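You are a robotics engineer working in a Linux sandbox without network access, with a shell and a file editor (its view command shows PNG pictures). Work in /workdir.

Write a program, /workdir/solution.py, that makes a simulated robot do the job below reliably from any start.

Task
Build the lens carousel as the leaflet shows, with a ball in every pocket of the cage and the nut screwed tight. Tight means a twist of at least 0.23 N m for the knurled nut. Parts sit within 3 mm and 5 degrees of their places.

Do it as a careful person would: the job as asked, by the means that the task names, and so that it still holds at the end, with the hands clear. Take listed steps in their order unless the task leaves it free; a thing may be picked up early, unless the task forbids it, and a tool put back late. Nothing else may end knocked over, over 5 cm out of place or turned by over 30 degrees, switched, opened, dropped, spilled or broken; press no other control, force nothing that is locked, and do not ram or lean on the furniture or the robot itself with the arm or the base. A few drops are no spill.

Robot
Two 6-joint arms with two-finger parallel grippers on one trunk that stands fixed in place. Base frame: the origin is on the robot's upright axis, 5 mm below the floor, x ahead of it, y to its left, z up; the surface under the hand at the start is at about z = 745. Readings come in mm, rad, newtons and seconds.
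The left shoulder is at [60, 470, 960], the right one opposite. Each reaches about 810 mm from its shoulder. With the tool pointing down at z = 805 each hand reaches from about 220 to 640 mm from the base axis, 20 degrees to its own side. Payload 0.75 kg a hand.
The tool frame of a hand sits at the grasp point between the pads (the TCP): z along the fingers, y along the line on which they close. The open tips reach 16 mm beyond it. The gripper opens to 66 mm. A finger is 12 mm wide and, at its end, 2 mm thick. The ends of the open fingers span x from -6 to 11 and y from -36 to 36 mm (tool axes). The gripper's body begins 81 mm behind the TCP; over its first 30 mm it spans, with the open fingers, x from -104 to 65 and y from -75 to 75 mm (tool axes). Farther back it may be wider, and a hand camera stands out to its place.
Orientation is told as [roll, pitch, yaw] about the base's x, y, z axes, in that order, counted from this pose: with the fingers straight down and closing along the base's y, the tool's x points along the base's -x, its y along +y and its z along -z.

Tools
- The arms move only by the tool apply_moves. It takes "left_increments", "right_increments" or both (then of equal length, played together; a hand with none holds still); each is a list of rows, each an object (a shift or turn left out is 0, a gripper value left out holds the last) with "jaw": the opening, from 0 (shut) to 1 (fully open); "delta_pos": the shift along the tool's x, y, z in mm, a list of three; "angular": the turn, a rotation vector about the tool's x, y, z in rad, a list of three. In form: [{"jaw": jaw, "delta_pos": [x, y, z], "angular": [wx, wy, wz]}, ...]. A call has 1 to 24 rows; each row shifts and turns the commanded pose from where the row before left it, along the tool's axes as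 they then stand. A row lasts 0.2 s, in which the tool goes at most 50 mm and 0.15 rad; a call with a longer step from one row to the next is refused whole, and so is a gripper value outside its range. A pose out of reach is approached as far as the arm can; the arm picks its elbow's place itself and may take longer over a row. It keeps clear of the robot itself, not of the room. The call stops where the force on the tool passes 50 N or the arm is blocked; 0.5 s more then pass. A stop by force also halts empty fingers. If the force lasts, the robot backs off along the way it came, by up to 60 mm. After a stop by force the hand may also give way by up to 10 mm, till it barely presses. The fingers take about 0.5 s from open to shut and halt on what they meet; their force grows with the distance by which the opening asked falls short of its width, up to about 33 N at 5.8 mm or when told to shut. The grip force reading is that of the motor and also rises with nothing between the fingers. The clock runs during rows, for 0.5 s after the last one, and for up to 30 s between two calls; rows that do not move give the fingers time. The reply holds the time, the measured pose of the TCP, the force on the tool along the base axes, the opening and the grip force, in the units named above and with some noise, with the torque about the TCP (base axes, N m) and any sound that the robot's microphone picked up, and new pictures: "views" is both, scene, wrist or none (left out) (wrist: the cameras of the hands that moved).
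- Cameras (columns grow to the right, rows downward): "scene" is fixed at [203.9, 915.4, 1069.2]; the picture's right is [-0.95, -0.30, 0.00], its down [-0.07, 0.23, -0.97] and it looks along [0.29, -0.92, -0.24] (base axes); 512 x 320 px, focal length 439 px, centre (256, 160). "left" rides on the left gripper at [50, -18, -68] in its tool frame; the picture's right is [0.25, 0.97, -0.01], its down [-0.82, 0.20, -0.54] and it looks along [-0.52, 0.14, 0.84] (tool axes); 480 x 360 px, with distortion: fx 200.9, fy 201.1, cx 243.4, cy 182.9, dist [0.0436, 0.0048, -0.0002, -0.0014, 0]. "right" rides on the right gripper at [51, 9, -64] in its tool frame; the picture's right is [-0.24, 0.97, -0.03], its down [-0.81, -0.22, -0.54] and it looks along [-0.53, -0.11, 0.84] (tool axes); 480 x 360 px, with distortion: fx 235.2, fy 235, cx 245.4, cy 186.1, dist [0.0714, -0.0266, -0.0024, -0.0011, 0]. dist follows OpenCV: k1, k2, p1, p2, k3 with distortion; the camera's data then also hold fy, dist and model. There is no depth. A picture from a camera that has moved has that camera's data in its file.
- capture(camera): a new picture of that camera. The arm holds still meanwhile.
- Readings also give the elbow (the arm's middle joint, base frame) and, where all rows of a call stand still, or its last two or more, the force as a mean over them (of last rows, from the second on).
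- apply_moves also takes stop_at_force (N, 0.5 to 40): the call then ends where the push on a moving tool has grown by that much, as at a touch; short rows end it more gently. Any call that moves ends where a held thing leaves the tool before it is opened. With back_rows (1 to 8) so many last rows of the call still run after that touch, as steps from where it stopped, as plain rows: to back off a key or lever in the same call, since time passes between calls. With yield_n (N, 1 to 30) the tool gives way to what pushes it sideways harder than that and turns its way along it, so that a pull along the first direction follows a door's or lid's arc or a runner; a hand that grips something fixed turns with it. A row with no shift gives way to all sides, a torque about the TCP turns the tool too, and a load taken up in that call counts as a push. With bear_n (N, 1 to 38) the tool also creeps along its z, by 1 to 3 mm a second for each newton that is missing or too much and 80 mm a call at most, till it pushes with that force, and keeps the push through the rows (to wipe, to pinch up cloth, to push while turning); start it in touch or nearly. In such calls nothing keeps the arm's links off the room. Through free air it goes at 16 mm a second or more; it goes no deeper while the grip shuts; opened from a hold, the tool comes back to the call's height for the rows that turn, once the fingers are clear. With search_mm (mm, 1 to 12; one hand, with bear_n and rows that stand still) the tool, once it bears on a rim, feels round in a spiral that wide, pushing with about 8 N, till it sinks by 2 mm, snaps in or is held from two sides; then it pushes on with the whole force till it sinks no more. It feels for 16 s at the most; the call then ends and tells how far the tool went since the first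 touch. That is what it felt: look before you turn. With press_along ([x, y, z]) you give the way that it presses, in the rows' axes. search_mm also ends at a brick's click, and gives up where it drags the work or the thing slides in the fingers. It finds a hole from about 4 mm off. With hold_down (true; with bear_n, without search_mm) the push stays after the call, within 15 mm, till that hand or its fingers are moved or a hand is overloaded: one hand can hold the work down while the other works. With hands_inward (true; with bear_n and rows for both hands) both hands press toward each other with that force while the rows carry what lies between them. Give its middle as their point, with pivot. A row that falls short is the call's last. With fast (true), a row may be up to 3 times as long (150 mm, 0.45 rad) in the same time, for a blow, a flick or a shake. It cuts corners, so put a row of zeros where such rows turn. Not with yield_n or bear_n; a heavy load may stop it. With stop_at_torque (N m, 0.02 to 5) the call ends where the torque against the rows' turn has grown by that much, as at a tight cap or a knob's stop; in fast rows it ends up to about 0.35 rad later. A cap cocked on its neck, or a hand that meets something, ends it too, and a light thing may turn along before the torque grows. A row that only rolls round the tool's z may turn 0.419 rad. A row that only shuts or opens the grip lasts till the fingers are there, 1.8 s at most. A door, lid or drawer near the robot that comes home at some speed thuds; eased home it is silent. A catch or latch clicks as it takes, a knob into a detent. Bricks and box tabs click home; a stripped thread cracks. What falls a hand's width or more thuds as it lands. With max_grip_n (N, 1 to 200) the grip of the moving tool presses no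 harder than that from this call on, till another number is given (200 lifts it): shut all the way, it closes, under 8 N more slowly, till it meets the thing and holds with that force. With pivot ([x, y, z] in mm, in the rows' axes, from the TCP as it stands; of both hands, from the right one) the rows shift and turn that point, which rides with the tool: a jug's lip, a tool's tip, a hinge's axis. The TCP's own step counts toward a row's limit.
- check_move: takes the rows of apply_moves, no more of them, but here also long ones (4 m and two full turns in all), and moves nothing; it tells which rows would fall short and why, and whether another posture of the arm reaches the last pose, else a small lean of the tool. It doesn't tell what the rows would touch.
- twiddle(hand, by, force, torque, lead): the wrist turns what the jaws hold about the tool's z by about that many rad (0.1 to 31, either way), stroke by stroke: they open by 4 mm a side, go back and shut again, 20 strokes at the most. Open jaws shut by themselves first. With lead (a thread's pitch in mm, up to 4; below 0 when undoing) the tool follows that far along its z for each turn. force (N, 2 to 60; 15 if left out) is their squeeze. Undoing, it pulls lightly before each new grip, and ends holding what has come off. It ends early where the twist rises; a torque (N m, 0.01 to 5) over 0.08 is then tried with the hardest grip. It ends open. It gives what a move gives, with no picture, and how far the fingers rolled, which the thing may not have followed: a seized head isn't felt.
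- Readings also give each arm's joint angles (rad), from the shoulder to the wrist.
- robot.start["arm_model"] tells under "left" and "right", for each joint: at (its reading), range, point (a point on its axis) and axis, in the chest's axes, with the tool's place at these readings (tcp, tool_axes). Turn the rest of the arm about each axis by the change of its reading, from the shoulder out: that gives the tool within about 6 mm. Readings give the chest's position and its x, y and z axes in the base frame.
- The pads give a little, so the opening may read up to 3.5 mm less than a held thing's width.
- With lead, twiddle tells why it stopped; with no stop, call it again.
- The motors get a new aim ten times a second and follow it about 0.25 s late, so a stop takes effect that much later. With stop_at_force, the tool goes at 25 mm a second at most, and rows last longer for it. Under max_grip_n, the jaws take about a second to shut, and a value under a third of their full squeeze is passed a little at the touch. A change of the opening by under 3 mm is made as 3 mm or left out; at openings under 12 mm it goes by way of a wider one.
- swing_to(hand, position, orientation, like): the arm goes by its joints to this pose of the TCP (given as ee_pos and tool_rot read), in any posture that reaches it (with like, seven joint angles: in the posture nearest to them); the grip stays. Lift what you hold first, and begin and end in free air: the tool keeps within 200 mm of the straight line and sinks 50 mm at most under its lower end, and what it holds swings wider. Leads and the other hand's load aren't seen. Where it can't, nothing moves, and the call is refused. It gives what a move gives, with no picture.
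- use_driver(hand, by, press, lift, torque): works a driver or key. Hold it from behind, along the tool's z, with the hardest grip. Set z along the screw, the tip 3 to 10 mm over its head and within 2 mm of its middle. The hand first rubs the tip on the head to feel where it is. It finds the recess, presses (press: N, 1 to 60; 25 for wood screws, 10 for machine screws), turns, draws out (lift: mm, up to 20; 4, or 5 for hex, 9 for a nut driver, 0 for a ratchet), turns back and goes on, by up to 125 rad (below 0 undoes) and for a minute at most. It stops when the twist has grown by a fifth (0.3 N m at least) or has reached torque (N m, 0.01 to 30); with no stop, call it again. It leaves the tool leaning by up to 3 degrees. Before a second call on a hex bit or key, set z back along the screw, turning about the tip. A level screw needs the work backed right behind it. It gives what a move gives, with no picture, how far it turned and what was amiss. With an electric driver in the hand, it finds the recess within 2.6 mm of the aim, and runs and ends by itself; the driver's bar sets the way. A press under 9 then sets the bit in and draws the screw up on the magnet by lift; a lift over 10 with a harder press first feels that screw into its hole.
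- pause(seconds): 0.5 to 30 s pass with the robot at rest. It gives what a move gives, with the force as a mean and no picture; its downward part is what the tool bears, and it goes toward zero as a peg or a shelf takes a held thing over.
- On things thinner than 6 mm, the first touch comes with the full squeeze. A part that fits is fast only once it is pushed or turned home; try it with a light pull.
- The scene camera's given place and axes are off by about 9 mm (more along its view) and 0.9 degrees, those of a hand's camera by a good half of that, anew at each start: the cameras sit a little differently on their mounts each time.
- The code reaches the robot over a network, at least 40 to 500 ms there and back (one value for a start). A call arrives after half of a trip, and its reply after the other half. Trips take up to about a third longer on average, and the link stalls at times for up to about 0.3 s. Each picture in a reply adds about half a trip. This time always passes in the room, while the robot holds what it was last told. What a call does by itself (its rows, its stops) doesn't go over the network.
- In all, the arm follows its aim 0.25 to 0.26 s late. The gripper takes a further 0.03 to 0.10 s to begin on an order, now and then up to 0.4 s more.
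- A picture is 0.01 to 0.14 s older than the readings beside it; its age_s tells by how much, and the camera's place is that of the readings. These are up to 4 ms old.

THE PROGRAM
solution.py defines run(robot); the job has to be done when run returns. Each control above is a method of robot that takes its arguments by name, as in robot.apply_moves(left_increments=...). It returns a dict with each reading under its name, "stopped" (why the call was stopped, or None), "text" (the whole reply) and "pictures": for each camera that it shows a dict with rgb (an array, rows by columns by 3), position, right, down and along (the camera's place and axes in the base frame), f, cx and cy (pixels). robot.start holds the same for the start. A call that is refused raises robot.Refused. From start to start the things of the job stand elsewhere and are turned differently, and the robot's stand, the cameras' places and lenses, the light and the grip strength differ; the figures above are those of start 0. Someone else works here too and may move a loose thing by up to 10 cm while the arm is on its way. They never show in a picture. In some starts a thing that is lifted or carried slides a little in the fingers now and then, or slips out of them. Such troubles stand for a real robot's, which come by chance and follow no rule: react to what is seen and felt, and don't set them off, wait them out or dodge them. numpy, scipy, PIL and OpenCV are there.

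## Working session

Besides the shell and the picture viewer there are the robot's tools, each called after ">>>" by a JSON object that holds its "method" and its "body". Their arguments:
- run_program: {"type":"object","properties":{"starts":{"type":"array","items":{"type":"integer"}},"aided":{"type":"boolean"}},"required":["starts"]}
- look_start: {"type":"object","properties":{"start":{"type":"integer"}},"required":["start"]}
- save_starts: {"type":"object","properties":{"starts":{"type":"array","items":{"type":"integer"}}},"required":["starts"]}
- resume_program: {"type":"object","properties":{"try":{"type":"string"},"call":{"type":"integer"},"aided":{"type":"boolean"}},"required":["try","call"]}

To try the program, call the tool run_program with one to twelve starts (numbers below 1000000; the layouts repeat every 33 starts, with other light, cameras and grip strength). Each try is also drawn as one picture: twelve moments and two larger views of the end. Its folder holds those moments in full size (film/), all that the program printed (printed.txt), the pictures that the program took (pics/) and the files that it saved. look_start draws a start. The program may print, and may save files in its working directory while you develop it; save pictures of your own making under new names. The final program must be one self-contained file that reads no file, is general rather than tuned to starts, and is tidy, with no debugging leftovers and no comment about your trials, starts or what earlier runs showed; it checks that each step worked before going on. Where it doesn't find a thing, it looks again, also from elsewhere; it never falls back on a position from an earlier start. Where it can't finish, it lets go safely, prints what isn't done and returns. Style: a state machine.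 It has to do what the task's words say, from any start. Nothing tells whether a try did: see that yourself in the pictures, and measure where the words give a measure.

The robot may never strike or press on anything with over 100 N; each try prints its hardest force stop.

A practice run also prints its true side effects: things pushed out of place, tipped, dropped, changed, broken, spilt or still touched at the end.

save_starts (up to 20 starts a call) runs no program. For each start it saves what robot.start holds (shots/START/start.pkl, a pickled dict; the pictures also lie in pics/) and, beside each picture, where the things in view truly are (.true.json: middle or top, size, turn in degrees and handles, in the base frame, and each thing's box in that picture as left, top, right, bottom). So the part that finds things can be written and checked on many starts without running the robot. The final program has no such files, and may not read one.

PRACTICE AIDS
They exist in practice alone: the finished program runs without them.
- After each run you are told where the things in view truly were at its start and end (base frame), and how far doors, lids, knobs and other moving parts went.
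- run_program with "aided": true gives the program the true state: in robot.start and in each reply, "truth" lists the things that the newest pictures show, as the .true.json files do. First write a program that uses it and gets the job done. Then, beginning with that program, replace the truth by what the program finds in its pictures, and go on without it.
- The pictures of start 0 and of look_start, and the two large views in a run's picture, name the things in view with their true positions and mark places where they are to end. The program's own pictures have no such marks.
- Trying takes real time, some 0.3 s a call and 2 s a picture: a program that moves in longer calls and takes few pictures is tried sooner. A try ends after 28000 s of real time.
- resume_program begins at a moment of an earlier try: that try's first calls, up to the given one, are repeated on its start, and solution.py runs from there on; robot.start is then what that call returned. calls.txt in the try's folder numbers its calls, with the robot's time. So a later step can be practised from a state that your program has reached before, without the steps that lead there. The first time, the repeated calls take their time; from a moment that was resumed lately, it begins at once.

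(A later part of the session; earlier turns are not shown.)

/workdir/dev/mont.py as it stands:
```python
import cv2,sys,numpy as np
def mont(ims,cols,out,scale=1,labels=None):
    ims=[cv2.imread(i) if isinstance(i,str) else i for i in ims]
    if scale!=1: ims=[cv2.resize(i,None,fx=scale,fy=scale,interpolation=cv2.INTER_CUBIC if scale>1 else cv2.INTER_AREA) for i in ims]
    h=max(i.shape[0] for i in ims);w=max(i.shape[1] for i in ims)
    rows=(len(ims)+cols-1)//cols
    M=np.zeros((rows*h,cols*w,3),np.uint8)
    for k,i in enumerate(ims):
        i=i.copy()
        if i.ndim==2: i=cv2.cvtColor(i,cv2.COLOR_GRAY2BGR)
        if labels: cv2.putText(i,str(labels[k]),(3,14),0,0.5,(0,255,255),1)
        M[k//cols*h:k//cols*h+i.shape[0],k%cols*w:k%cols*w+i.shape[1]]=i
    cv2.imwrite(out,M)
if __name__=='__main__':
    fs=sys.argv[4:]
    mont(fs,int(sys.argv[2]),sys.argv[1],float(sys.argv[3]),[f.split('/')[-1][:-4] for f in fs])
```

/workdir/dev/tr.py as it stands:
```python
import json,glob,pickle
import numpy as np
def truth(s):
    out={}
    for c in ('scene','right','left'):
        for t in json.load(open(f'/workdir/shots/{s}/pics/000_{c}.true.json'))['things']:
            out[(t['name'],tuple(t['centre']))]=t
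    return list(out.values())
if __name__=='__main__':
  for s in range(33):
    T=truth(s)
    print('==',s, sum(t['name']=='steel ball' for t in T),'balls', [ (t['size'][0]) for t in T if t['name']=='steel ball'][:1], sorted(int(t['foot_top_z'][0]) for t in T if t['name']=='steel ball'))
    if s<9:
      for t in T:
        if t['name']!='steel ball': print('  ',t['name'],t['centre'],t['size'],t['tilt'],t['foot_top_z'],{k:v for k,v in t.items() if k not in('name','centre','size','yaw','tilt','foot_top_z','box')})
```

View /workdir/tmp/a.png

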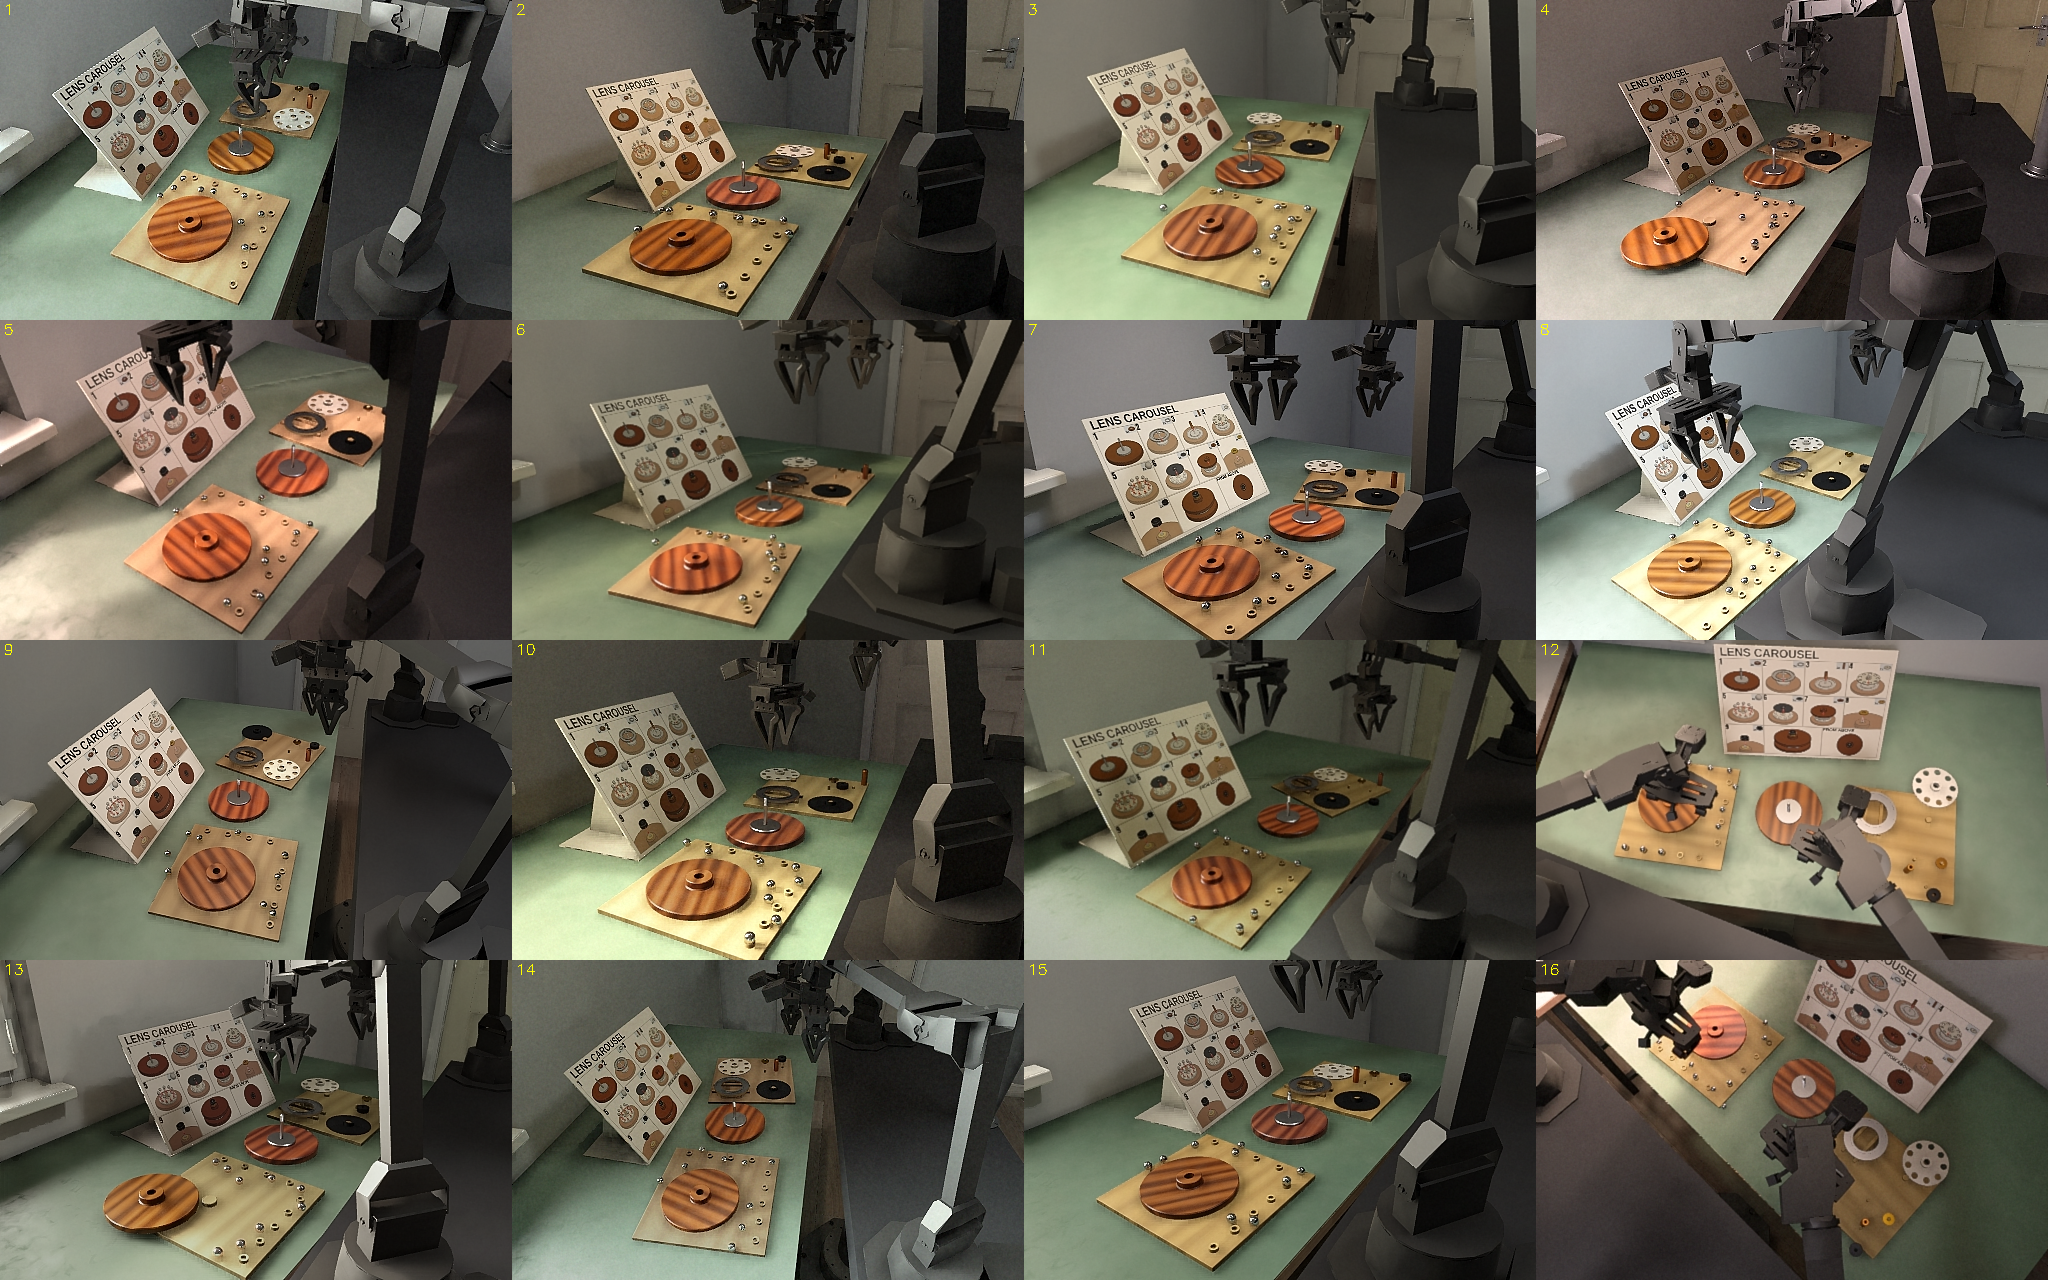

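View /workdir/tmp/b.png

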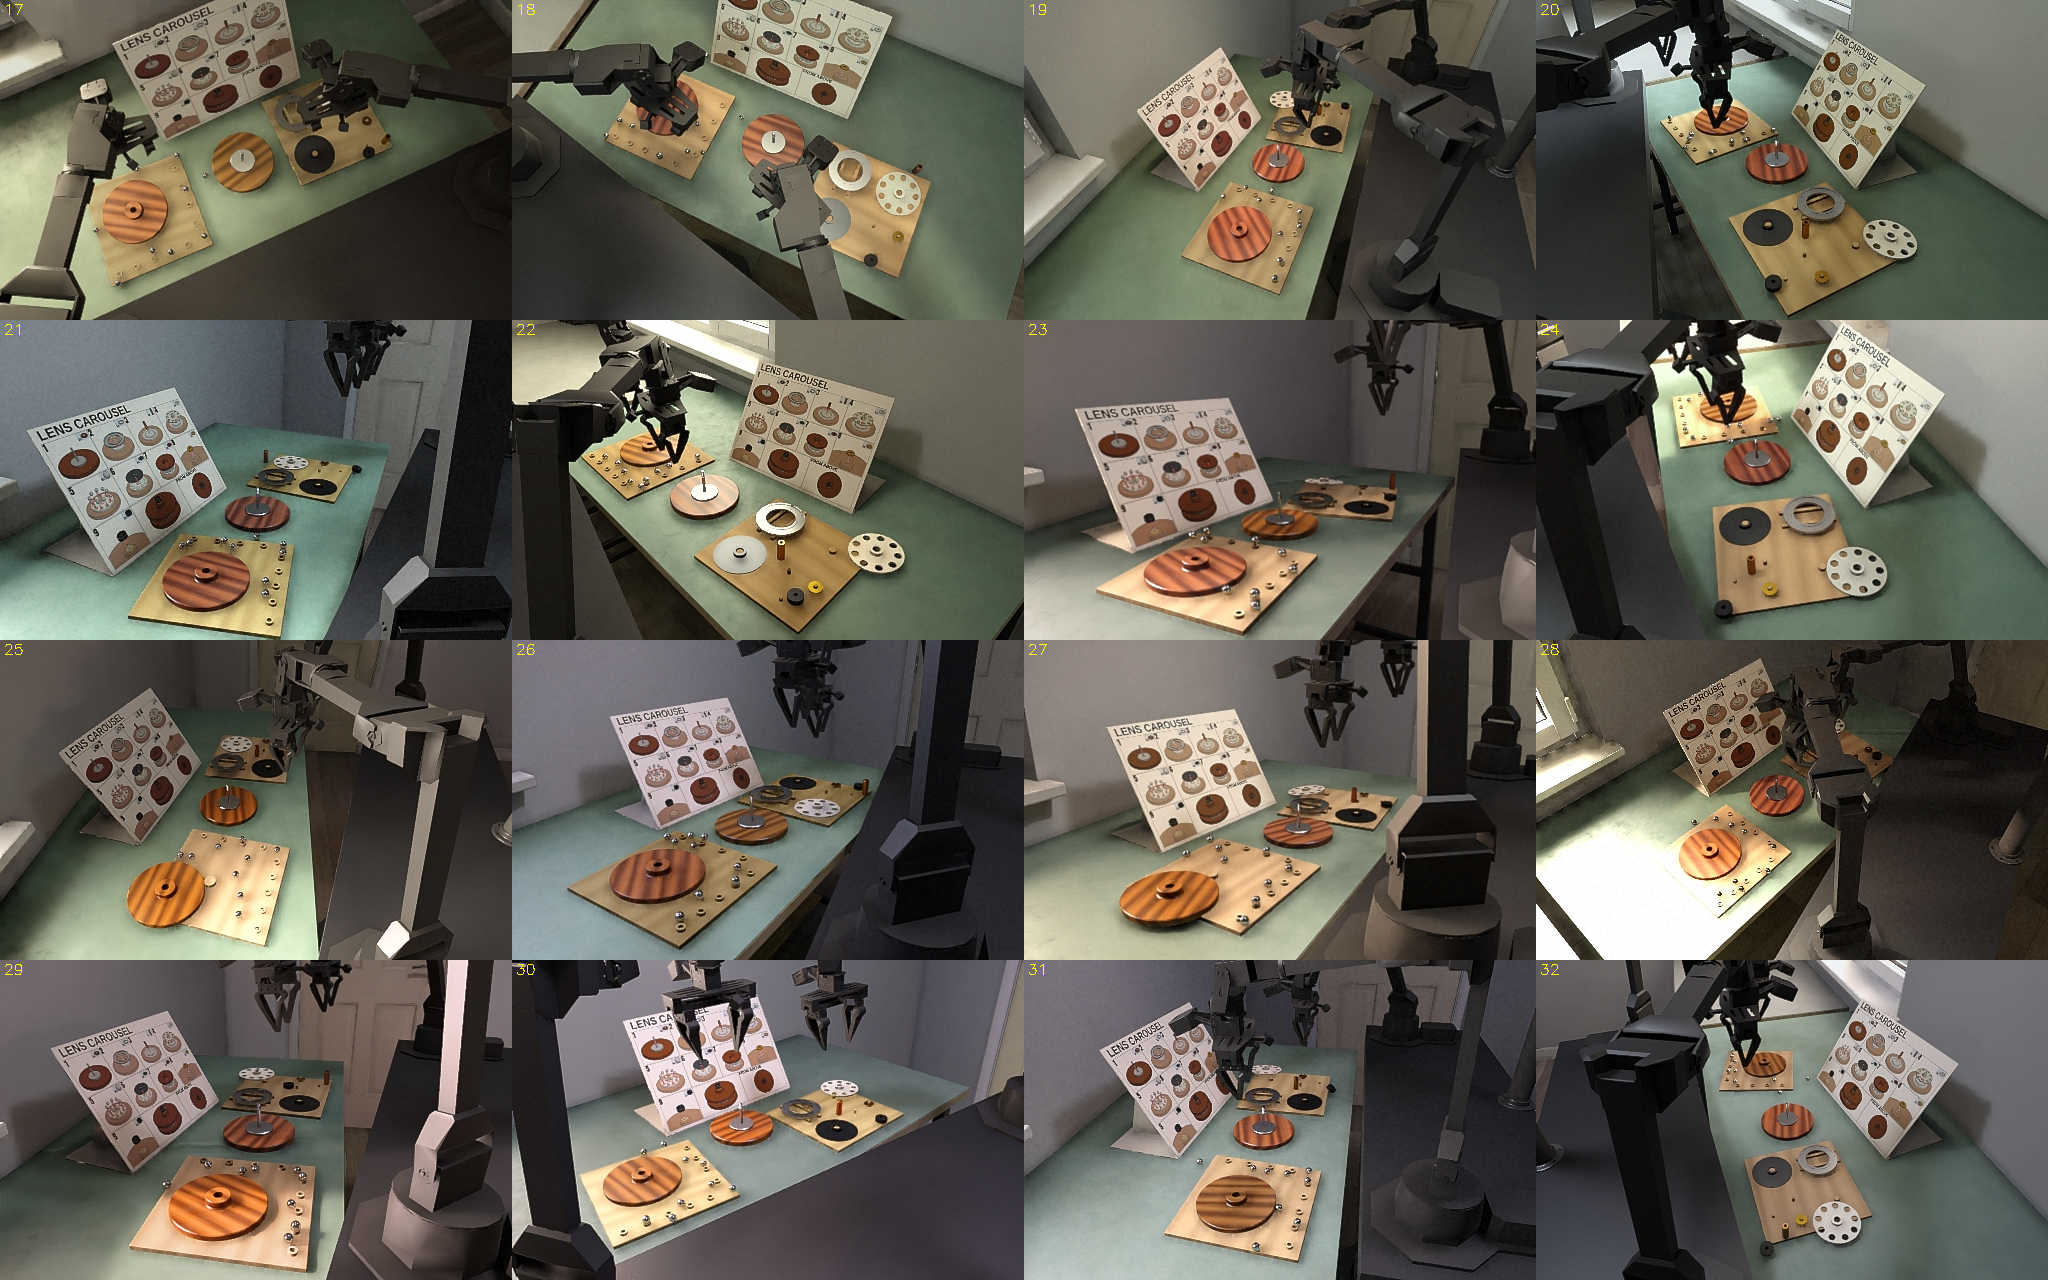

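```bash
cd /workdir; cat > dev/base0.py <<'E'
import numpy as np, cv2, pickle, time, os
from scipy.spatial.transform import Rotation as Rot
R0=np.diag([-1.,1,-1])
def rot(rpy): return Rot.from_euler('xyz',rpy).as_matrix()@R0
class B:
    def __init__(s,robot):
        s.r=robot; s.last=robot.start; s.log=[]
        s.cmd={h:s.pose(h) for h in('left','right')}
    def pose(s,h): return np.array(s.last[h+'_ee_pos'],float),rot(s.last[h+'_tool_rot'])
    def call(s,name,**k):
        t=time.time()
        o=getattr(s.r,name)(**k)
        if 'left_ee_pos' in o: s.last=o
        s.log.append((name,k,o))
        return o
    def go(s,h,p,rpy=None,R=None,jaw=None,step=40,**k):
        p0,Ra=s.cmd[h]
        if R is None: R=Ra if rpy is None else rot(rpy)
        p=np.array(p,float)
        w=Rot.from_matrix(Ra.T@R).as_rotvec()
        n=int(max(1,np.ceil(np.linalg.norm(p-p0)/step),np.ceil(np.linalg.norm(w)/.14)))
        rows=[]
        for i in range(n):
            Ri=Ra@Rot.from_rotvec(w*i/n).as_matrix()
            row={'delta_pos':(Ri.T@(p-p0)/n).tolist(),'angular':(w/n).tolist()}
            if jaw is not None: row['jaw']=jaw
            rows.append(row)
        for i in range(0,n,24):
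            o=s.call('apply_moves',**{h+'_increments':rows[i:i+24]},**k)
        s.cmd[h]=(p,R)
        q,Q=s.pose(h)
        print(h,'go',p.round(1),'err',(q-p).round(1),np.degrees(Rot.from_matrix(Q@R.T).as_rotvec()).round(1),'F',o[h+'_force'],'w',o[h+'_grip_width'],o['stopped'],'t',o['time'])
        return o
    def snap(s,c): return s.call('capture',camera=c)
    def save(s): pickle.dump(s.log,open('log.pkl','wb'))
E
cat dev/base0.py > solution.py; cat >> solution.py <<'E'
def run(robot):
    b=B(robot)
    print(os.getcwd(), os.path.exists('/workdir/dev'), [a for a in dir(robot) if a[0]!='_'])
    for t in robot.start['truth']: print(t)
    o=b.call('pause',seconds=3); print(o['text'])
    o=b.snap('scene'); print(o.keys()); print(o['text'])
    for t in o['truth']: print(t)
    o=b.go('right',[520,-60,960],[0,-.5,0]); print(o['text']); b.snap('right')
    b.go('right',[560,-130,900],[0,-.5,0]); b.snap('right')
    for p in ([466,14,880],[440,-181,820],[389,-264,840],[518,-337,810],[343,-159,810],[344,-335,810],[300,-280,840]):
        b.go('right',[p[0],p[1],880],[0,0,0]);b.go('right',p,[0,0,0]); b.snap('right'); b.go('right',[p[0],p[1],880])
    b.go('right',[350,-200,900])
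    for j in (1,.5,.25,0):
        b.go('right',[350,-200,900],jaw=j); b.snap('right')
    b.go('left',[460,330,840],[0,0,0]); b.snap('left')
    b.go('left',[344,364,810],[0,0,0]); b.snap('left'); b.snap('scene')
    for j in (.5,.25,0):
        b.go('left',[344,364,810],jaw=j); b.snap('left')
    b.snap('scene')
    b.save()
E
```

```text
(no output)
```

>>> {"method": "run_program", "body": {"starts": [0], "aided": true}}

```text
start 0: the program ran to its end; ended at 67 s after 55 calls; force stops 0; side effects: none; picture: runs/004_start0/film.png
truly, at the start (base frame, mm): spindle base middle [466.0, 14.0, 787.0], turned 78.0 degrees; grooved race middle [473.0, -181.0, 765.0], turned 76.0 degrees; bronze bush middle [389.0, -264.0, 776.0], turned 3.0 degrees; ball cage middle [518.0, -337.0, 761.0], turned 92.0 degrees; steel ball middle [323.0, 413.0, 767.0], turned -89.0 degrees; steel ball middle [565.0, 304.0, 762.0], turned 21.0 degrees; steel ball middle [325.0, 321.0, 767.0], turned -89.0 degrees; steel ball middle [396.0, 219.0, 762.0], turned 49.0 degrees; steel ball middle [344.0, 364.0, 762.0], turned 147.0 degrees; steel ball middle [554.0, 218.0, 762.0], turned -106.0 degrees; steel ball middle [507.0, 152.0, 753.0], turned 156.0 degrees; steel ball middle [560.0, 181.0, 762.0], turned 85.0 degrees; steel ball middle [332.0, 177.0, 762.0], turned 140.0 degrees; thrust disc middle [343.0, -159.0, 760.0], turned -17.0 degrees; acacia platter middle [460.0, 330.0, 767.0], turned -177.0 degrees; brass washer middle [344.0, -335.0, 763.0], turned 97.0 degrees
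truly, at the end (base frame, mm): spindle base middle [466.0, 14.0, 787.0], turned 78.0 degrees; grooved race middle [473.0, -181.0, 765.0], turned 76.0 degrees; bronze bush middle [389.0, -264.0, 776.0], turned 3.0 degrees; ball cage middle [518.0, -337.0, 761.0], turned 92.0 degrees; steel ball middle [323.0, 413.0, 767.0], turned -89.0 degrees; steel ball middle [565.0, 304.0, 762.0], turned 21.0 degrees; steel ball middle [325.0, 321.0, 767.0], turned -89.0 degrees; steel ball middle [396.0, 219.0, 762.0], turned 49.0 degrees; steel ball middle [344.0, 364.0, 762.0], turned 147.0 degrees; steel ball middle [554.0, 218.0, 762.0], turned -106.0 degrees; steel ball middle [507.0, 152.0, 753.0], turned 156.0 degrees; steel ball middle [560.0, 181.0, 762.0], turned 85.0 degrees; steel ball middle [332.0, 177.0, 762.0], turned 140.0 degrees; thrust disc middle [343.0, -159.0, 760.0], turned -17.0 degrees; acacia platter middle [460.0, 330.0, 767.0], turned -177.0 degrees; brass washer middle [344.0, -335.0, 763.0], turned 97.0 degrees
0] w 65.9 None t 22.5
right go [ 389. -264.  880.] err [ 31.6 -50.8 -15.7] [ 0.4 -9.3 -0.4] F [1.5, 1.1, -0.6] w 65.9 None t 24.2
right go [ 518. -337.  880.] err [ 24.6 -47.9  13.2] [ 0.8 -9.8 -0.2] F [-3.5, 0.5, -0.9] w 65.9 None t 25.9
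right go [ 518. -337.  810.] err [ 38.6 -44.6  14.3] [ 0.9 -9.2 -0.1] F [-4.1, -0.9, 0.4] w 65.9 None t 27.2
right go [ 518. -337.  880.] err [ 28.6 -46.8  -1.1] [ 0.6 -8.3 -0.2] F [0.7, -0.4, -2.3] w 65.9 None t 29.3
right go [ 343. -159.  880.] err [ 31.5 -50.  -20. ] [-0.  -9.3 -0.2] F [2.5, 3.5, -0.5] w 65.9 None t 31.6
right go [ 343. -159.  810.] err [ 46.9 -46.8 -11.1] [  0.8 -10.2  -0.1] F [0.2, 0.2, 0.9] w 65.9 None t 32.9
right go [ 343. -159.  880.] err [ 32.  -52.2 -25.8] [-0.3 -9.3 -0.2] F [1.0, 0.0, -2.4] w 65.9 None t 34.8
right go [ 344. -335.  880.] err [ 35.7 -46.2 -19.6] [ 0.6 -9.4 -0.1] F [2.2, 1.6, -0.9] w 65.9 None t 36.8
right go [ 344. -335.  810.] err [ 48.5 -46.1 -10.7] [  1.1 -10.3   0.1] F [1.2, 0.2, 1.8] w 65.9 None t 38.2
right go [ 344. -335.  880.] err [ 32.2 -49.4 -19.8] [ 0.6 -9.7 -0.5] F [1.7, 0.8, -1.1] w 65.9 None t 40.2
right go [ 300. -280.  880.] err [ 34.9 -50.5 -24.9] [ 0.5 -9.5 -0.4] F [2.2, 2.1, -1.7] w 65.9 None t 41.5
right go [ 300. -280.  840.] err [ 41.8 -46.6 -17.4] [  0.9 -10.4  -0.2] F [0.0, 0.3, 0.6] w 65.9 None t 42.7
right go [ 300. -280.  880.] err [ 33.2 -51.3 -29.7] [ 0.2 -9.4 -0.3] F [0.3, 0.7, -2.3] w 65.9 None t 44.5
right go [ 350. -200.  900.] err [ 24.8 -49.1 -16.8] [  0.7 -10.   -0.1] F [-2.8, -2.4, 0.6] w 65.9 None t 46.0
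right go [ 350. -200.  900.] err [ 25.2 -48.9 -16.5] [  0.7 -10.   -0.1] F [-2.0, -1.4, 0.5] w 65.9 None t 47.1
right go [ 350. -200.  900.] err [ 26.1 -49.6 -16.5] [  0.5 -10.1  -0.2] F [-2.9, -2.0, 0.4] w 33.0 None t 49.2
right go [ 350. -200.  900.] err [ 25.8 -48.3 -16.7] [ 0.6 -9.8  0.2] F [-3.0, -2.3, -0.6] w 16.9 None t 51.2
right go [ 350. -200.  900.] err [ 26.4 -48.8 -16.8] [  0.5 -10.    0.2] F [-2.1, -0.8, -0.4] w 0.0 None t 53.1
left go [460. 330. 840.] err [-4.3  2.1  1.3] [-0.4  0.6  0.2] F [-2.2, 1.2, 0.8] w 65.9 None t 56.6
left go [344. 364. 810.] err [ 0.  -0.9 -4.6] [-0.4  0.7  0. ] F [1.8, 0.1, -1.9] w 65.9 None t 59.0
left go [344. 364. 810.] err [-0.9 -1.2 -4.9] [-0.5  0.7  0.2] F [2.5, -0.4, -1.0] w 33.0 None t 61.6
left go [344. 364. 810.] err [-0.9 -1.6 -4.7] [-0.6  0.7  0.2] F [3.5, -1.7, -2.7] w 16.9 None t 63.5
left go [344. 364. 810.] err [-0.9 -1.6 -4.7] [-0.5  0.7  0.4] F [1.0, -1.1, -2.3] w 0.0 None t 65.4
```

```bash
cd /workdir; ls runs/004_start0 runs/004_start0/pics; grep -v "^{'name" runs/004_start0/printed.txt | head -90 | cut -c1-300; head runs/004_start0/calls.txt | cut -c1-200
```

```text
runs/004_start0:
calls.txt
film
film.png
log.pkl
pics
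printed.txt
solution.py

runs/004_start0/pics:
000_left.json
000_left.png
000_right.json
000_right.png
000_scene.json
000_scene.png
002_scene.json
002_scene.png
004_right.json
004_right.png
006_right.json
006_right.png
010_right.json
010_right.png
015_right.json
015_right.png
020_right.json
020_right.png
024_right.json
024_right.png
030_right.json
030_right.png
035_right.json
035_right.png
039_right.json
039_right.png
044_right.json
044_right.png
047_right.json
047_right.png
049_right.json
049_right.png
051_right.json
051_right.png
054_left.json
054_left.png
056_left.json
056_left.png
057_scene.json
057_scene.png
059_left.json
059_left.png
061_left.json
061_left.png
064_left.json
064_left.png
065_scene.json
065_scene.png
/workdir/runs/004_start0 True ['Refused', 'start']
time: 3.8
left_ee_pos: [267.0, 112.3, 1081.4]
left_tool_rot: [0.016, 0.005, -0.004]
left_force: [0.3, 0.5, -0.2]
left_mean force: [0.15, 0.25, -0.2]
left_ft_torque: [-0.01, 0.04, -0.07]
left_grip_width: 65.9
left_finger_force: 0.0
left_joint angles: [1.047, 0.204, 0.0, 1.236, -0.003, 1.717, 1.044]
left_elbow: [119.0, 367.1, 1242.1]
right_ee_pos: [275.3, -85.5, 1064.2]
right_tool_rot: [-0.014, 0.009, 0.005]
right_force: [1.2, 2.7, 1.8]
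right_mean force: [1.31, 2.2, 1.67]
right_ft_torque: [-0.09, 0.05, 0.01]
right_grip_width: 65.9
right_finger_force: 0.0
right_joint angles: [1.061, 0.302, 0.0, 1.15, 0.002, 1.705, 1.054]
right_elbow: [130.9, -342.1, 1228.9]
chest position: [0.0, -0.1, 960.0]
chest axes: [[1.0, 0.0, 0.0], [0.0, 1.0, 0.0], [0.0, 0.0, 1.0]]
dict_keys(['stopped', 'text', 'taken', 'truth', 'pictures'])
taken
right go [520. -60. 960.] err [-2.1 -3.8 -2.8] [-0.1  1.  -0.2] F [-4.8, -4.2, -0.1] w 65.9 None t 6.8
time: 6.8
left_ee_pos: [267.0, 112.3, 1081.4]
left_tool_rot: [0.016, 0.004, -0.004]
left_force: [0.7, -0.3, -0.9]
left_ft_torque: [0.0, 0.03, -0.03]
left_grip_width: 65.9
left_finger_force: 0.0
left_joint angles: [1.047, 0.204, 0.0, 1.236, -0.003, 1.717, 1.044]
left_elbow: [119.0, 367.1, 1242.1]
right_ee_pos: [517.9, -63.8, 957.2]
right_tool_rot: [-0.002, -0.483, -0.002]
right_force: [-4.8, -4.2, -0.1]
right_ft_torque: [-0.04, 0.08, -0.05]
right_grip_width: 65.9
right_finger_force: 0.0
right_joint angles: [0.84, 0.742, 0.0, 0.852, -0.377, 1.236, 0.909]
right_elbow: [225.0, -286.9, 1140.8]
right joints allow a turn about the tool's z of: [2.094, -3.84]
chest position: [0.0, -0.1, 960.0]
chest axes: [[1.0, 0.0, 0.0], [0.0, 1.0, 0.0], [0.0, 0.0, 1.0]]
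right go [ 560. -130.  900.] err [  0.7  -1.5 -13.7] [-0.7  1.4 -0.3] F [5.1, 4.8, -0.9] w 65.9 None t 9.1
right go [466.  14. 880.] err [ 31.8 -49.1   7.8] [  0.2 -10.1  -0.2] F [-2.8, -2.0, 0.5] w 65.9 None t 11.5
right go [466.  14. 880.] err [ 31.8 -49.1   7.8] [  0.2 -10.   -0.2] F [-1.7, -1.7, 0.1] w 65.9 None t 12.6
right go [466.  14. 880.] err [ 31.8 -49.1   7.8] [  0.2 -10.   -0.2] F [-2.6, -3.2, 0.5] w 65.9 None t 14.3
right go [ 440. -181.  880.] err [ 34.1 -49.5  -8.7] [-0.1 -9.  -0.3] F [3.0, 2.4, -0.6] w 65.9 None t 16.6
right go [ 440. -181.  820.] err [ 44.7 -45.5   5.4] [  0.8 -10.   -0. ] F [0.0, 0.9, 0.9] w 65.9 None t 17.9
right go [ 440. -181.  880.] err [ 34.4 -51.7  -7.8] [ 0.2 -9.5 -0.4] F [3.2, 2.1, -1.9] w 65.9 None t 19.8
right go [ 389. -264.  880.] err [ 33.4 -47.6 -12. ] [ 0.3 -9.2 -0.1] F [4.0, 1.7, -1.0] w 65.9 None t 21.3
right go [ 389. -264.  840.] err [ 41.3 -46.5  -1.7] [  1.  -10.2  -0. ] F [0.3, 0.8, 1.0] w 65.9 None t 22.5
right go [ 389. -264.  880.] err [ 31.6 -50.8 -15.7] [ 0.4 -9.3 -0.4] F [1.5, 1.1, -0.6] w 65.9 None t 24.2
right go [ 518. -337.  880.] err [ 24.6 -47.9  13.2] [ 0.8 -9.8 -0.2] F [-3.5, 0.5, -0.9] w 65.9 None t 25.9
right go [ 518. -337.  810.] err [ 38.6 -44.6  14.3] [ 0.9 -9.2 -0.1] F [-4.1, -0.9, 0.4] w 65.9 None t 27.2
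right go [ 518. -337.  880.] err [ 28.6 -46.8  -1.1] [ 0.6 -8.3 -0.2] F [0.7, -0.4, -2.3] w 65.9 None t 29.3
right go [ 343. -159.  880.] err [ 31.5 -50.  -20. ] [-0.  -9.3 -0.2] F [2.5, 3.5, -0.5] w 65.9 None t 31.6
right go [ 343. -159.  810.] err [ 46.9 -46.8 -11.1] [  0.8 -10.2  -0.1] F [0.2, 0.2, 0.9] w 65.9 None t 32.9
right go [ 343. -159.  880.] err [ 32.  -52.2 -25.8] [-0.3 -9.3 -0.2] F [1.0, 0.0, -2.4] w 65.9 None t 34.8
right go [ 344. -335.  880.] err [ 35.7 -46.2 -19.6] [ 0.6 -9.4 -0.1] F [2.2, 1.6, -0.9] w 65.9 None t 36.8
right go [ 344. -335.  810.] err [ 48.5 -46.1 -10.7] [  1.1 -10.3   0.1] F [1.2, 0.2, 1.8] w 65.9 None t 38.2
right go [ 344. -335.  880.] err [ 32.2 -49.4 -19.8] [ 0.6 -9.7 -0.5] F [1.7, 0.8, -1.1] w 65.9 None t 40.2
right go [ 300. -280.  880.] err [ 34.9 -50.5 -24.9] [ 0.5 -9.5 -0.4] F [2.2, 2.1, -1.7] w 65.9 None t 41.5
right go [ 300. -280.  840.] err [ 41.8 -46.6 -17.4] [  0.9 -10.4  -0.2] F [0.0, 0.3, 0.6] w 65.9 None t 42.7
right go [ 300. -280.  880.] err [ 33.2 -51.3 -29.7] [ 0.2 -9.4 -0.3] F [0.3, 0.7, -2.3] w 65.9 None t 44.5
right go [ 350. -200.  900.] err [ 24.8 -49.1 -16.8] [  0.7 -10.   -0.1] F [-2.8, -2.4, 0.6] w 65.9 None t 46.0
right go [ 350. -200.  900.] err [ 25.2 -48.9 -16.5] [  0.7 -10.   -0.1] F [-2.0, -1.4, 0.5] w 65.9 None t 47.1
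right go [ 350. -200.  900.] err [ 26.1 -49.6 -16.5] [  0.5 -10.1  -0.2] F [-2.9, -2.0, 0.4] w 33.0 None t 49.2
right go [ 350. -200.  900.] err [ 25.8 -48.3 -16.7] [ 0.6 -9.8  0.2] F [-3.0, -2.3, -0.6] w 16.9 None t 51.2
right go [ 350. -200.  900.] err [ 26.4 -48.8 -16.8] [  0.5 -10.    0.2] F [-2.1, -0.8, -0.4] w 0.0 None t 53.1
left go [460. 330. 840.] err [-4.3  2.1  1.3] [-0.4  0.6  0.2] F [-2.2, 1.2, 0.8] w 65.9 None t 56.6
left go [344. 364. 810.] err [ 0.  -0.9 -4.6] [-0.4  0.7  0. ] F [1.8, 0.1, -1.9] w 65.9 None t 59.0
left go [344. 364. 810.] err [-0.9 -1.2 -4.9] [-0.5  0.7  0.2] F [2.5, -0.4, -1.0] w 33.0 None t 61.6
left go [344. 364. 810.] err [-0.9 -1.6 -4.7] [-0.6  0.7  0.2] F [3.5, -1.7, -2.7] w 16.9 None t 63.5
left go [344. 364. 810.] err [-0.9 -1.6 -4.7] [-0.5  0.7  0.4] F [1.0, -1.1, -2.3] w 0.0 None t 65.4
1 3.8 s pause
2 4.3 s capture
3 6.8 s apply_moves
4 7.3 s capture
5 9.1 s apply_moves
6 9.4 s capture
7 11.5 s apply_moves
8 12.6 s apply_moves
9 13.0 s capture
10 14.3 s apply_moves
```

View /workdir/runs/004_start0/film.png

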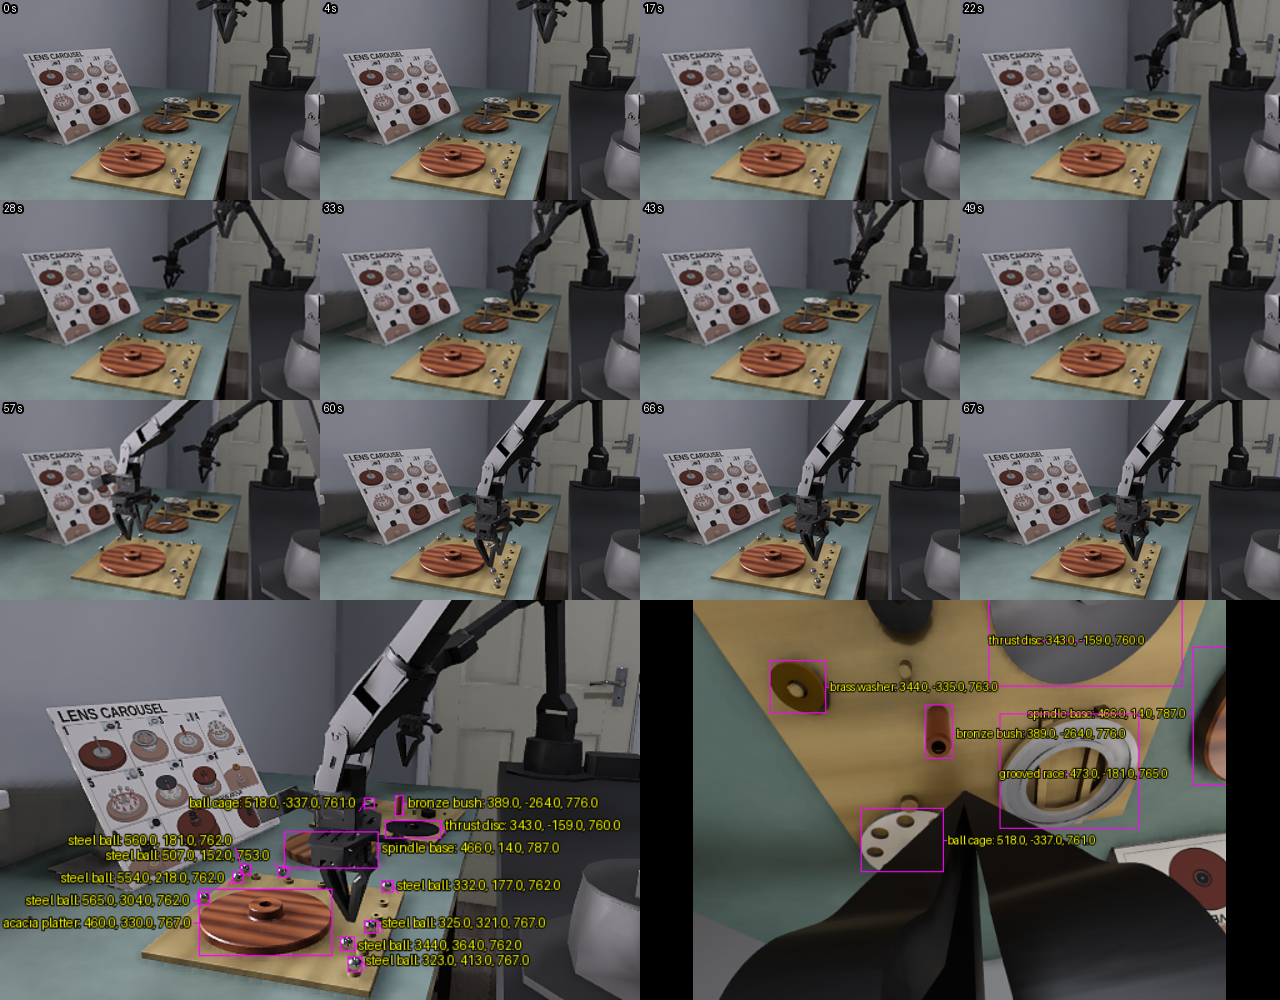

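```bash
cd /workdir; python3 -c "
import pickle
L=pickle.load(open('runs/004_start0/log.pkl','rb'))
o=L[6][2]
print({k:v for k,v in o.items() if k not in('text','pictures','truth') and not k.startswith('left')})
print(o['text'][-400:])
print([t['name'] for t in o.get('truth',[])])
for n,k,o in L:
  if n=='capture': print([t for t in o['truth'] if 'nut' in t['name']])
"|cut -c1-900|uniq
python3 -c "
import sys;sys.path.insert(0,'dev')
from tr import *
for s in range(33):
    T=truth(s); l=f'{s:2d} '
    d=lambda t:(int(np.hypot(t['centre'][0]-60,t['centre'][1]-470)),int(np.hypot(t['centre'][0]-60,t['centre'][1]+470)))
    for n in ('base','race','bush','cage','disc','platter','washer','nut'):
        t=[t for t in T if n in t['name']]
        if n=='base': l+='(%d,%4d) D%d '%(*t[0]['centre'][:2],t[0]['size'][0])
        l+=n[:2]+(' %d/%-4d'%d(t[0]) if t else '    -    ')
    b=[d(t)[0] for t in T if 'steel' in t['name']]
    print(l,'balls',min(b),max(b))
"
```

```text
{'stopped': None, 'time': 11.5, 'right_ee_pos': [497.8, -35.1, 887.8], 'right_tool_rot': [0.003, -0.177, -0.003], 'right_force': [-2.8, -2.0, 0.5], 'right_ft_torque': [0.09, -0.09, 0.01], 'right_grip_width': 65.9, 'right_finger_force': 0.1, 'right_joint angles': [0.822, 1.126, 0.0, 0.279, -0.126, 1.613, 0.813], 'right_elbow': [261.9, -252.9, 1035.0], 'right hand out of reach, approached as far as the arm can': 'row 4 (row 4: the arm is stretched; short by 25.0 mm and 0.07 rad)', "right joints allow a turn about the tool's z of": [2.269, -3.84], 'chest position': [0.0, -0.1, 960.0], 'chest axes': [[1.0, 0.0, 0.0], [0.0, 1.0, 0.0], [0.0, 0.0, 1.0]]}
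: 0.1
right_joint angles: [0.822, 1.126, 0.0, 0.279, -0.126, 1.613, 0.813]
right_elbow: [261.9, -252.9, 1035.0]
right hand out of reach, approached as far as the arm can: row 4 (row 4: the arm is stretched; short by 25.0 mm and 0.07 rad)
right joints allow a turn about the tool's z of: [2.269, -3.84]
chest position: [0.0, -0.1, 960.0]
chest axes: [[1.0, 0.0, 0.0], [0.0, 1.0, 0.0], [0.0, 0.0, 1.0]]
['spindle base', 'grooved race', 'bronze bush', 'ball cage', 'steel ball', 'steel ball', 'steel ball', 'steel ball', 'steel ball', 'steel ball', 'steel ball', 'steel ball', 'steel ball', 'thrust disc', 'acacia platter', 'knurled nut']
[]
[{'name': 'knurled nut', 'centre': [321.0, -257.0, 762.0], 'size': [32.0, 30.0, 16.0], 'yaw': 66.0, 'tilt': 0, 'foot_top_z': [754.0, 770.0]}]
[]
 0 (466,  14) D169 ba 610/631 ra 770/504 bu 804/388 ca 927/476 di 689/420 pl 423/894 wa 853/314 nu    -     balls 269 577
 1 (432,  71) D183 ba 545/656 ra 726/525 bu 711/342 ca 645/433 di 851/429 pl 416/927 wa 826/311 nu    -     balls 283 537
 2 (482, 102) D182 ba 559/710 ra 709/547 bu 767/383 ca 833/463 di 634/448 pl 422/946 wa 819/345 nu    -     balls 282 578
 3 (491,  -1) D179 ba 638/636 ra 813/512 bu 782/297 ca 1017/495 di 729/409 pl 468/870 wa 907/329 nu    -     balls 296 618
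 4 (428, -30) D167 ba 620/573 ra 790/450 bu 777/319 ca 942/368 di 685/398 pl 506/945 wa    -    nu 807/352  balls 350 636
 5 (420, 128) D171 ba 496/698 ra 690/609 bu 751/331 ca 805/535 di 616/513 pl 356/959 wa 787/423 nu    -     balls 199 472
 6 (450, 158) D164 ba 499/739 ra 671/609 bu 695/382 ca 852/533 di 588/529 pl 383/1007wa 748/420 nu    -     balls 258 523
 7 (419, 118) D177 ba 502/688 ra 676/574 bu 727/376 ca 894/560 di 646/453 pl 397/959 wa 831/412 nu    -     balls 264 522
 8 (429, 242) D166 ba 433/801 ra 616/669 bu 581/456 ca 785/599 di 535/579 pl 336/1030wa 700/471 nu    -     balls 219 447
 9 (515,  72) D178 ba 604/707 ra 798/591 bu 731/398 ca 691/509 di 960/525 pl 433/928 wa 844/386 nu    -     balls 278 584
10 (433,  92) D176 ba 531/674 ra 717/556 bu 819/282 ca 906/520 di 653/450 pl 397/909 wa 832/365 nu    -     balls 239 544
11 (480, 181) D160 ba 509/774 ra 705/683 bu 715/440 ca 778/582 di 596/619 pl 390/1031wa 725/490 nu    -     balls 262 543
12 (485,  40) D172 ba 604/663 ra 806/583 bu 846/427 ca 987/647 di 755/460 pl 374/877 wa 933/444 nu    -     balls 211 535
13 (436,  65) D180 ba 552/653 ra 738/538 bu 837/279 ca 937/476 di 651/444 pl 470/998 wa 830/332 nu    -     balls 256 508
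14 (476, -14) D181 ba 638/617 ra 807/532 bu 870/340 ca 941/489 di 748/408 pl 485/876 wa 934/369 nu    -     balls 357 603
15 (459,  95) D174 ba 547/691 ra 723/585 bu 763/453 ca 834/506 di 638/494 pl 431/966 wa 810/393 nu    -     balls 275 540
16 (522,  19) D166 ba 645/672 ra 807/543 bu 847/342 ca 961/541 di 734/435 pl 447/878 wa 900/373 nu    -     balls 297 580
17 (398,  46) D164 ba 542/616 ra 729/524 bu 824/276 ca 848/452 di 667/435 pl 349/881 wa 833/344 nu 768/300  balls 180 502
18 (490,  14) D166 ba 626/647 ra 820/562 bu 996/612 ca 945/534 di 775/433 pl 376/847 wa 948/428 nu    -     balls 198 555
19 (460, 116) D177 ba 534/709 ra 681/578 bu 738/436 ca 865/544 di 608/486 pl 416/978 wa 788/384 nu    -     balls 279 533
20 (501,  70) D171 ba 595/697 ra 772/598 bu 798/500 ca 949/631 di 718/474 pl 363/867 wa 895/443 nu    -     balls 203 533
21 (465,  47) D157 ba 585/656 ra 763/552 bu 918/578 ca 880/497 di 709/450 pl 400/865 wa 868/393 nu    -     balls 307 518
22 (466,  51) D181 ba 583/660 ra 801/611 bu 845/506 ca 1035/653 di 759/474 pl 382/889 wa 948/475 nu    -     balls 251 523
23 (526,  97) D167 ba 596/733 ra 706/600 bu 806/338 ca 904/517 di 639/495 pl 512/976 wa 809/418 nu    -     balls 360 635
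24 (456,  43) D171 ba 582/648 ra 780/503 bu 780/317 ca 935/443 di 681/427 pl 450/897 wa 838/295 nu    -     balls 335 599
25 (524,  30) D175 ba 639/682 ra 848/627 bu 876/517 ca 975/597 di 787/492 pl 485/967 wa    -    nu 862/433  balls 313 541
26 (456,  29) D183 ba 592/637 ra 767/513 bu 788/239 ca 666/428 di 875/413 pl 498/912 wa 842/297 nu    -     balls 364 620
27 (443,  14) D168 ba 595/617 ra 760/535 bu 812/398 ca 925/539 di 697/430 pl 448/968 wa 868/361 nu    -     balls 294 611
28 (472,  38) D177 ba 596/654 ra 759/501 bu 729/355 ca 945/435 di 652/434 pl 476/925 wa 814/286 nu    -     balls 323 612
29 (453,  92) D183 ba 545/685 ra 749/614 bu 830/353 ca 963/583 di 682/495 pl 360/936 wa 866/431 nu    -     balls 207 483
30 (526, -12) D161 ba 670/653 ra 789/526 bu 817/428 ca 969/500 di 735/415 pl 436/842 wa 901/377 nu    -     balls 304 583
31 (432, 135) D163 ba 500/710 ra 658/598 bu 682/473 ca 861/502 di 591/511 pl 367/959 wa 754/408 nu    -     balls 232 521
32 (405,  28) D157 ba 560/605 ra 722/482 bu 829/255 ca 874/357 di 661/404 pl 389/895 wa 820/304 nu    -     balls 266 549
```

```bash
cd /workdir; P=runs/004_start0/pics; python3 dev/mont.py tmp/a.png 3 1.25 $P/004_right.png $P/010_right.png $P/015_right.png $P/020_right.png $P/030_right.png $P/039_right.png $P/054_left.png $P/056_left.png $P/061_left.png
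```

```text
(no output)
```

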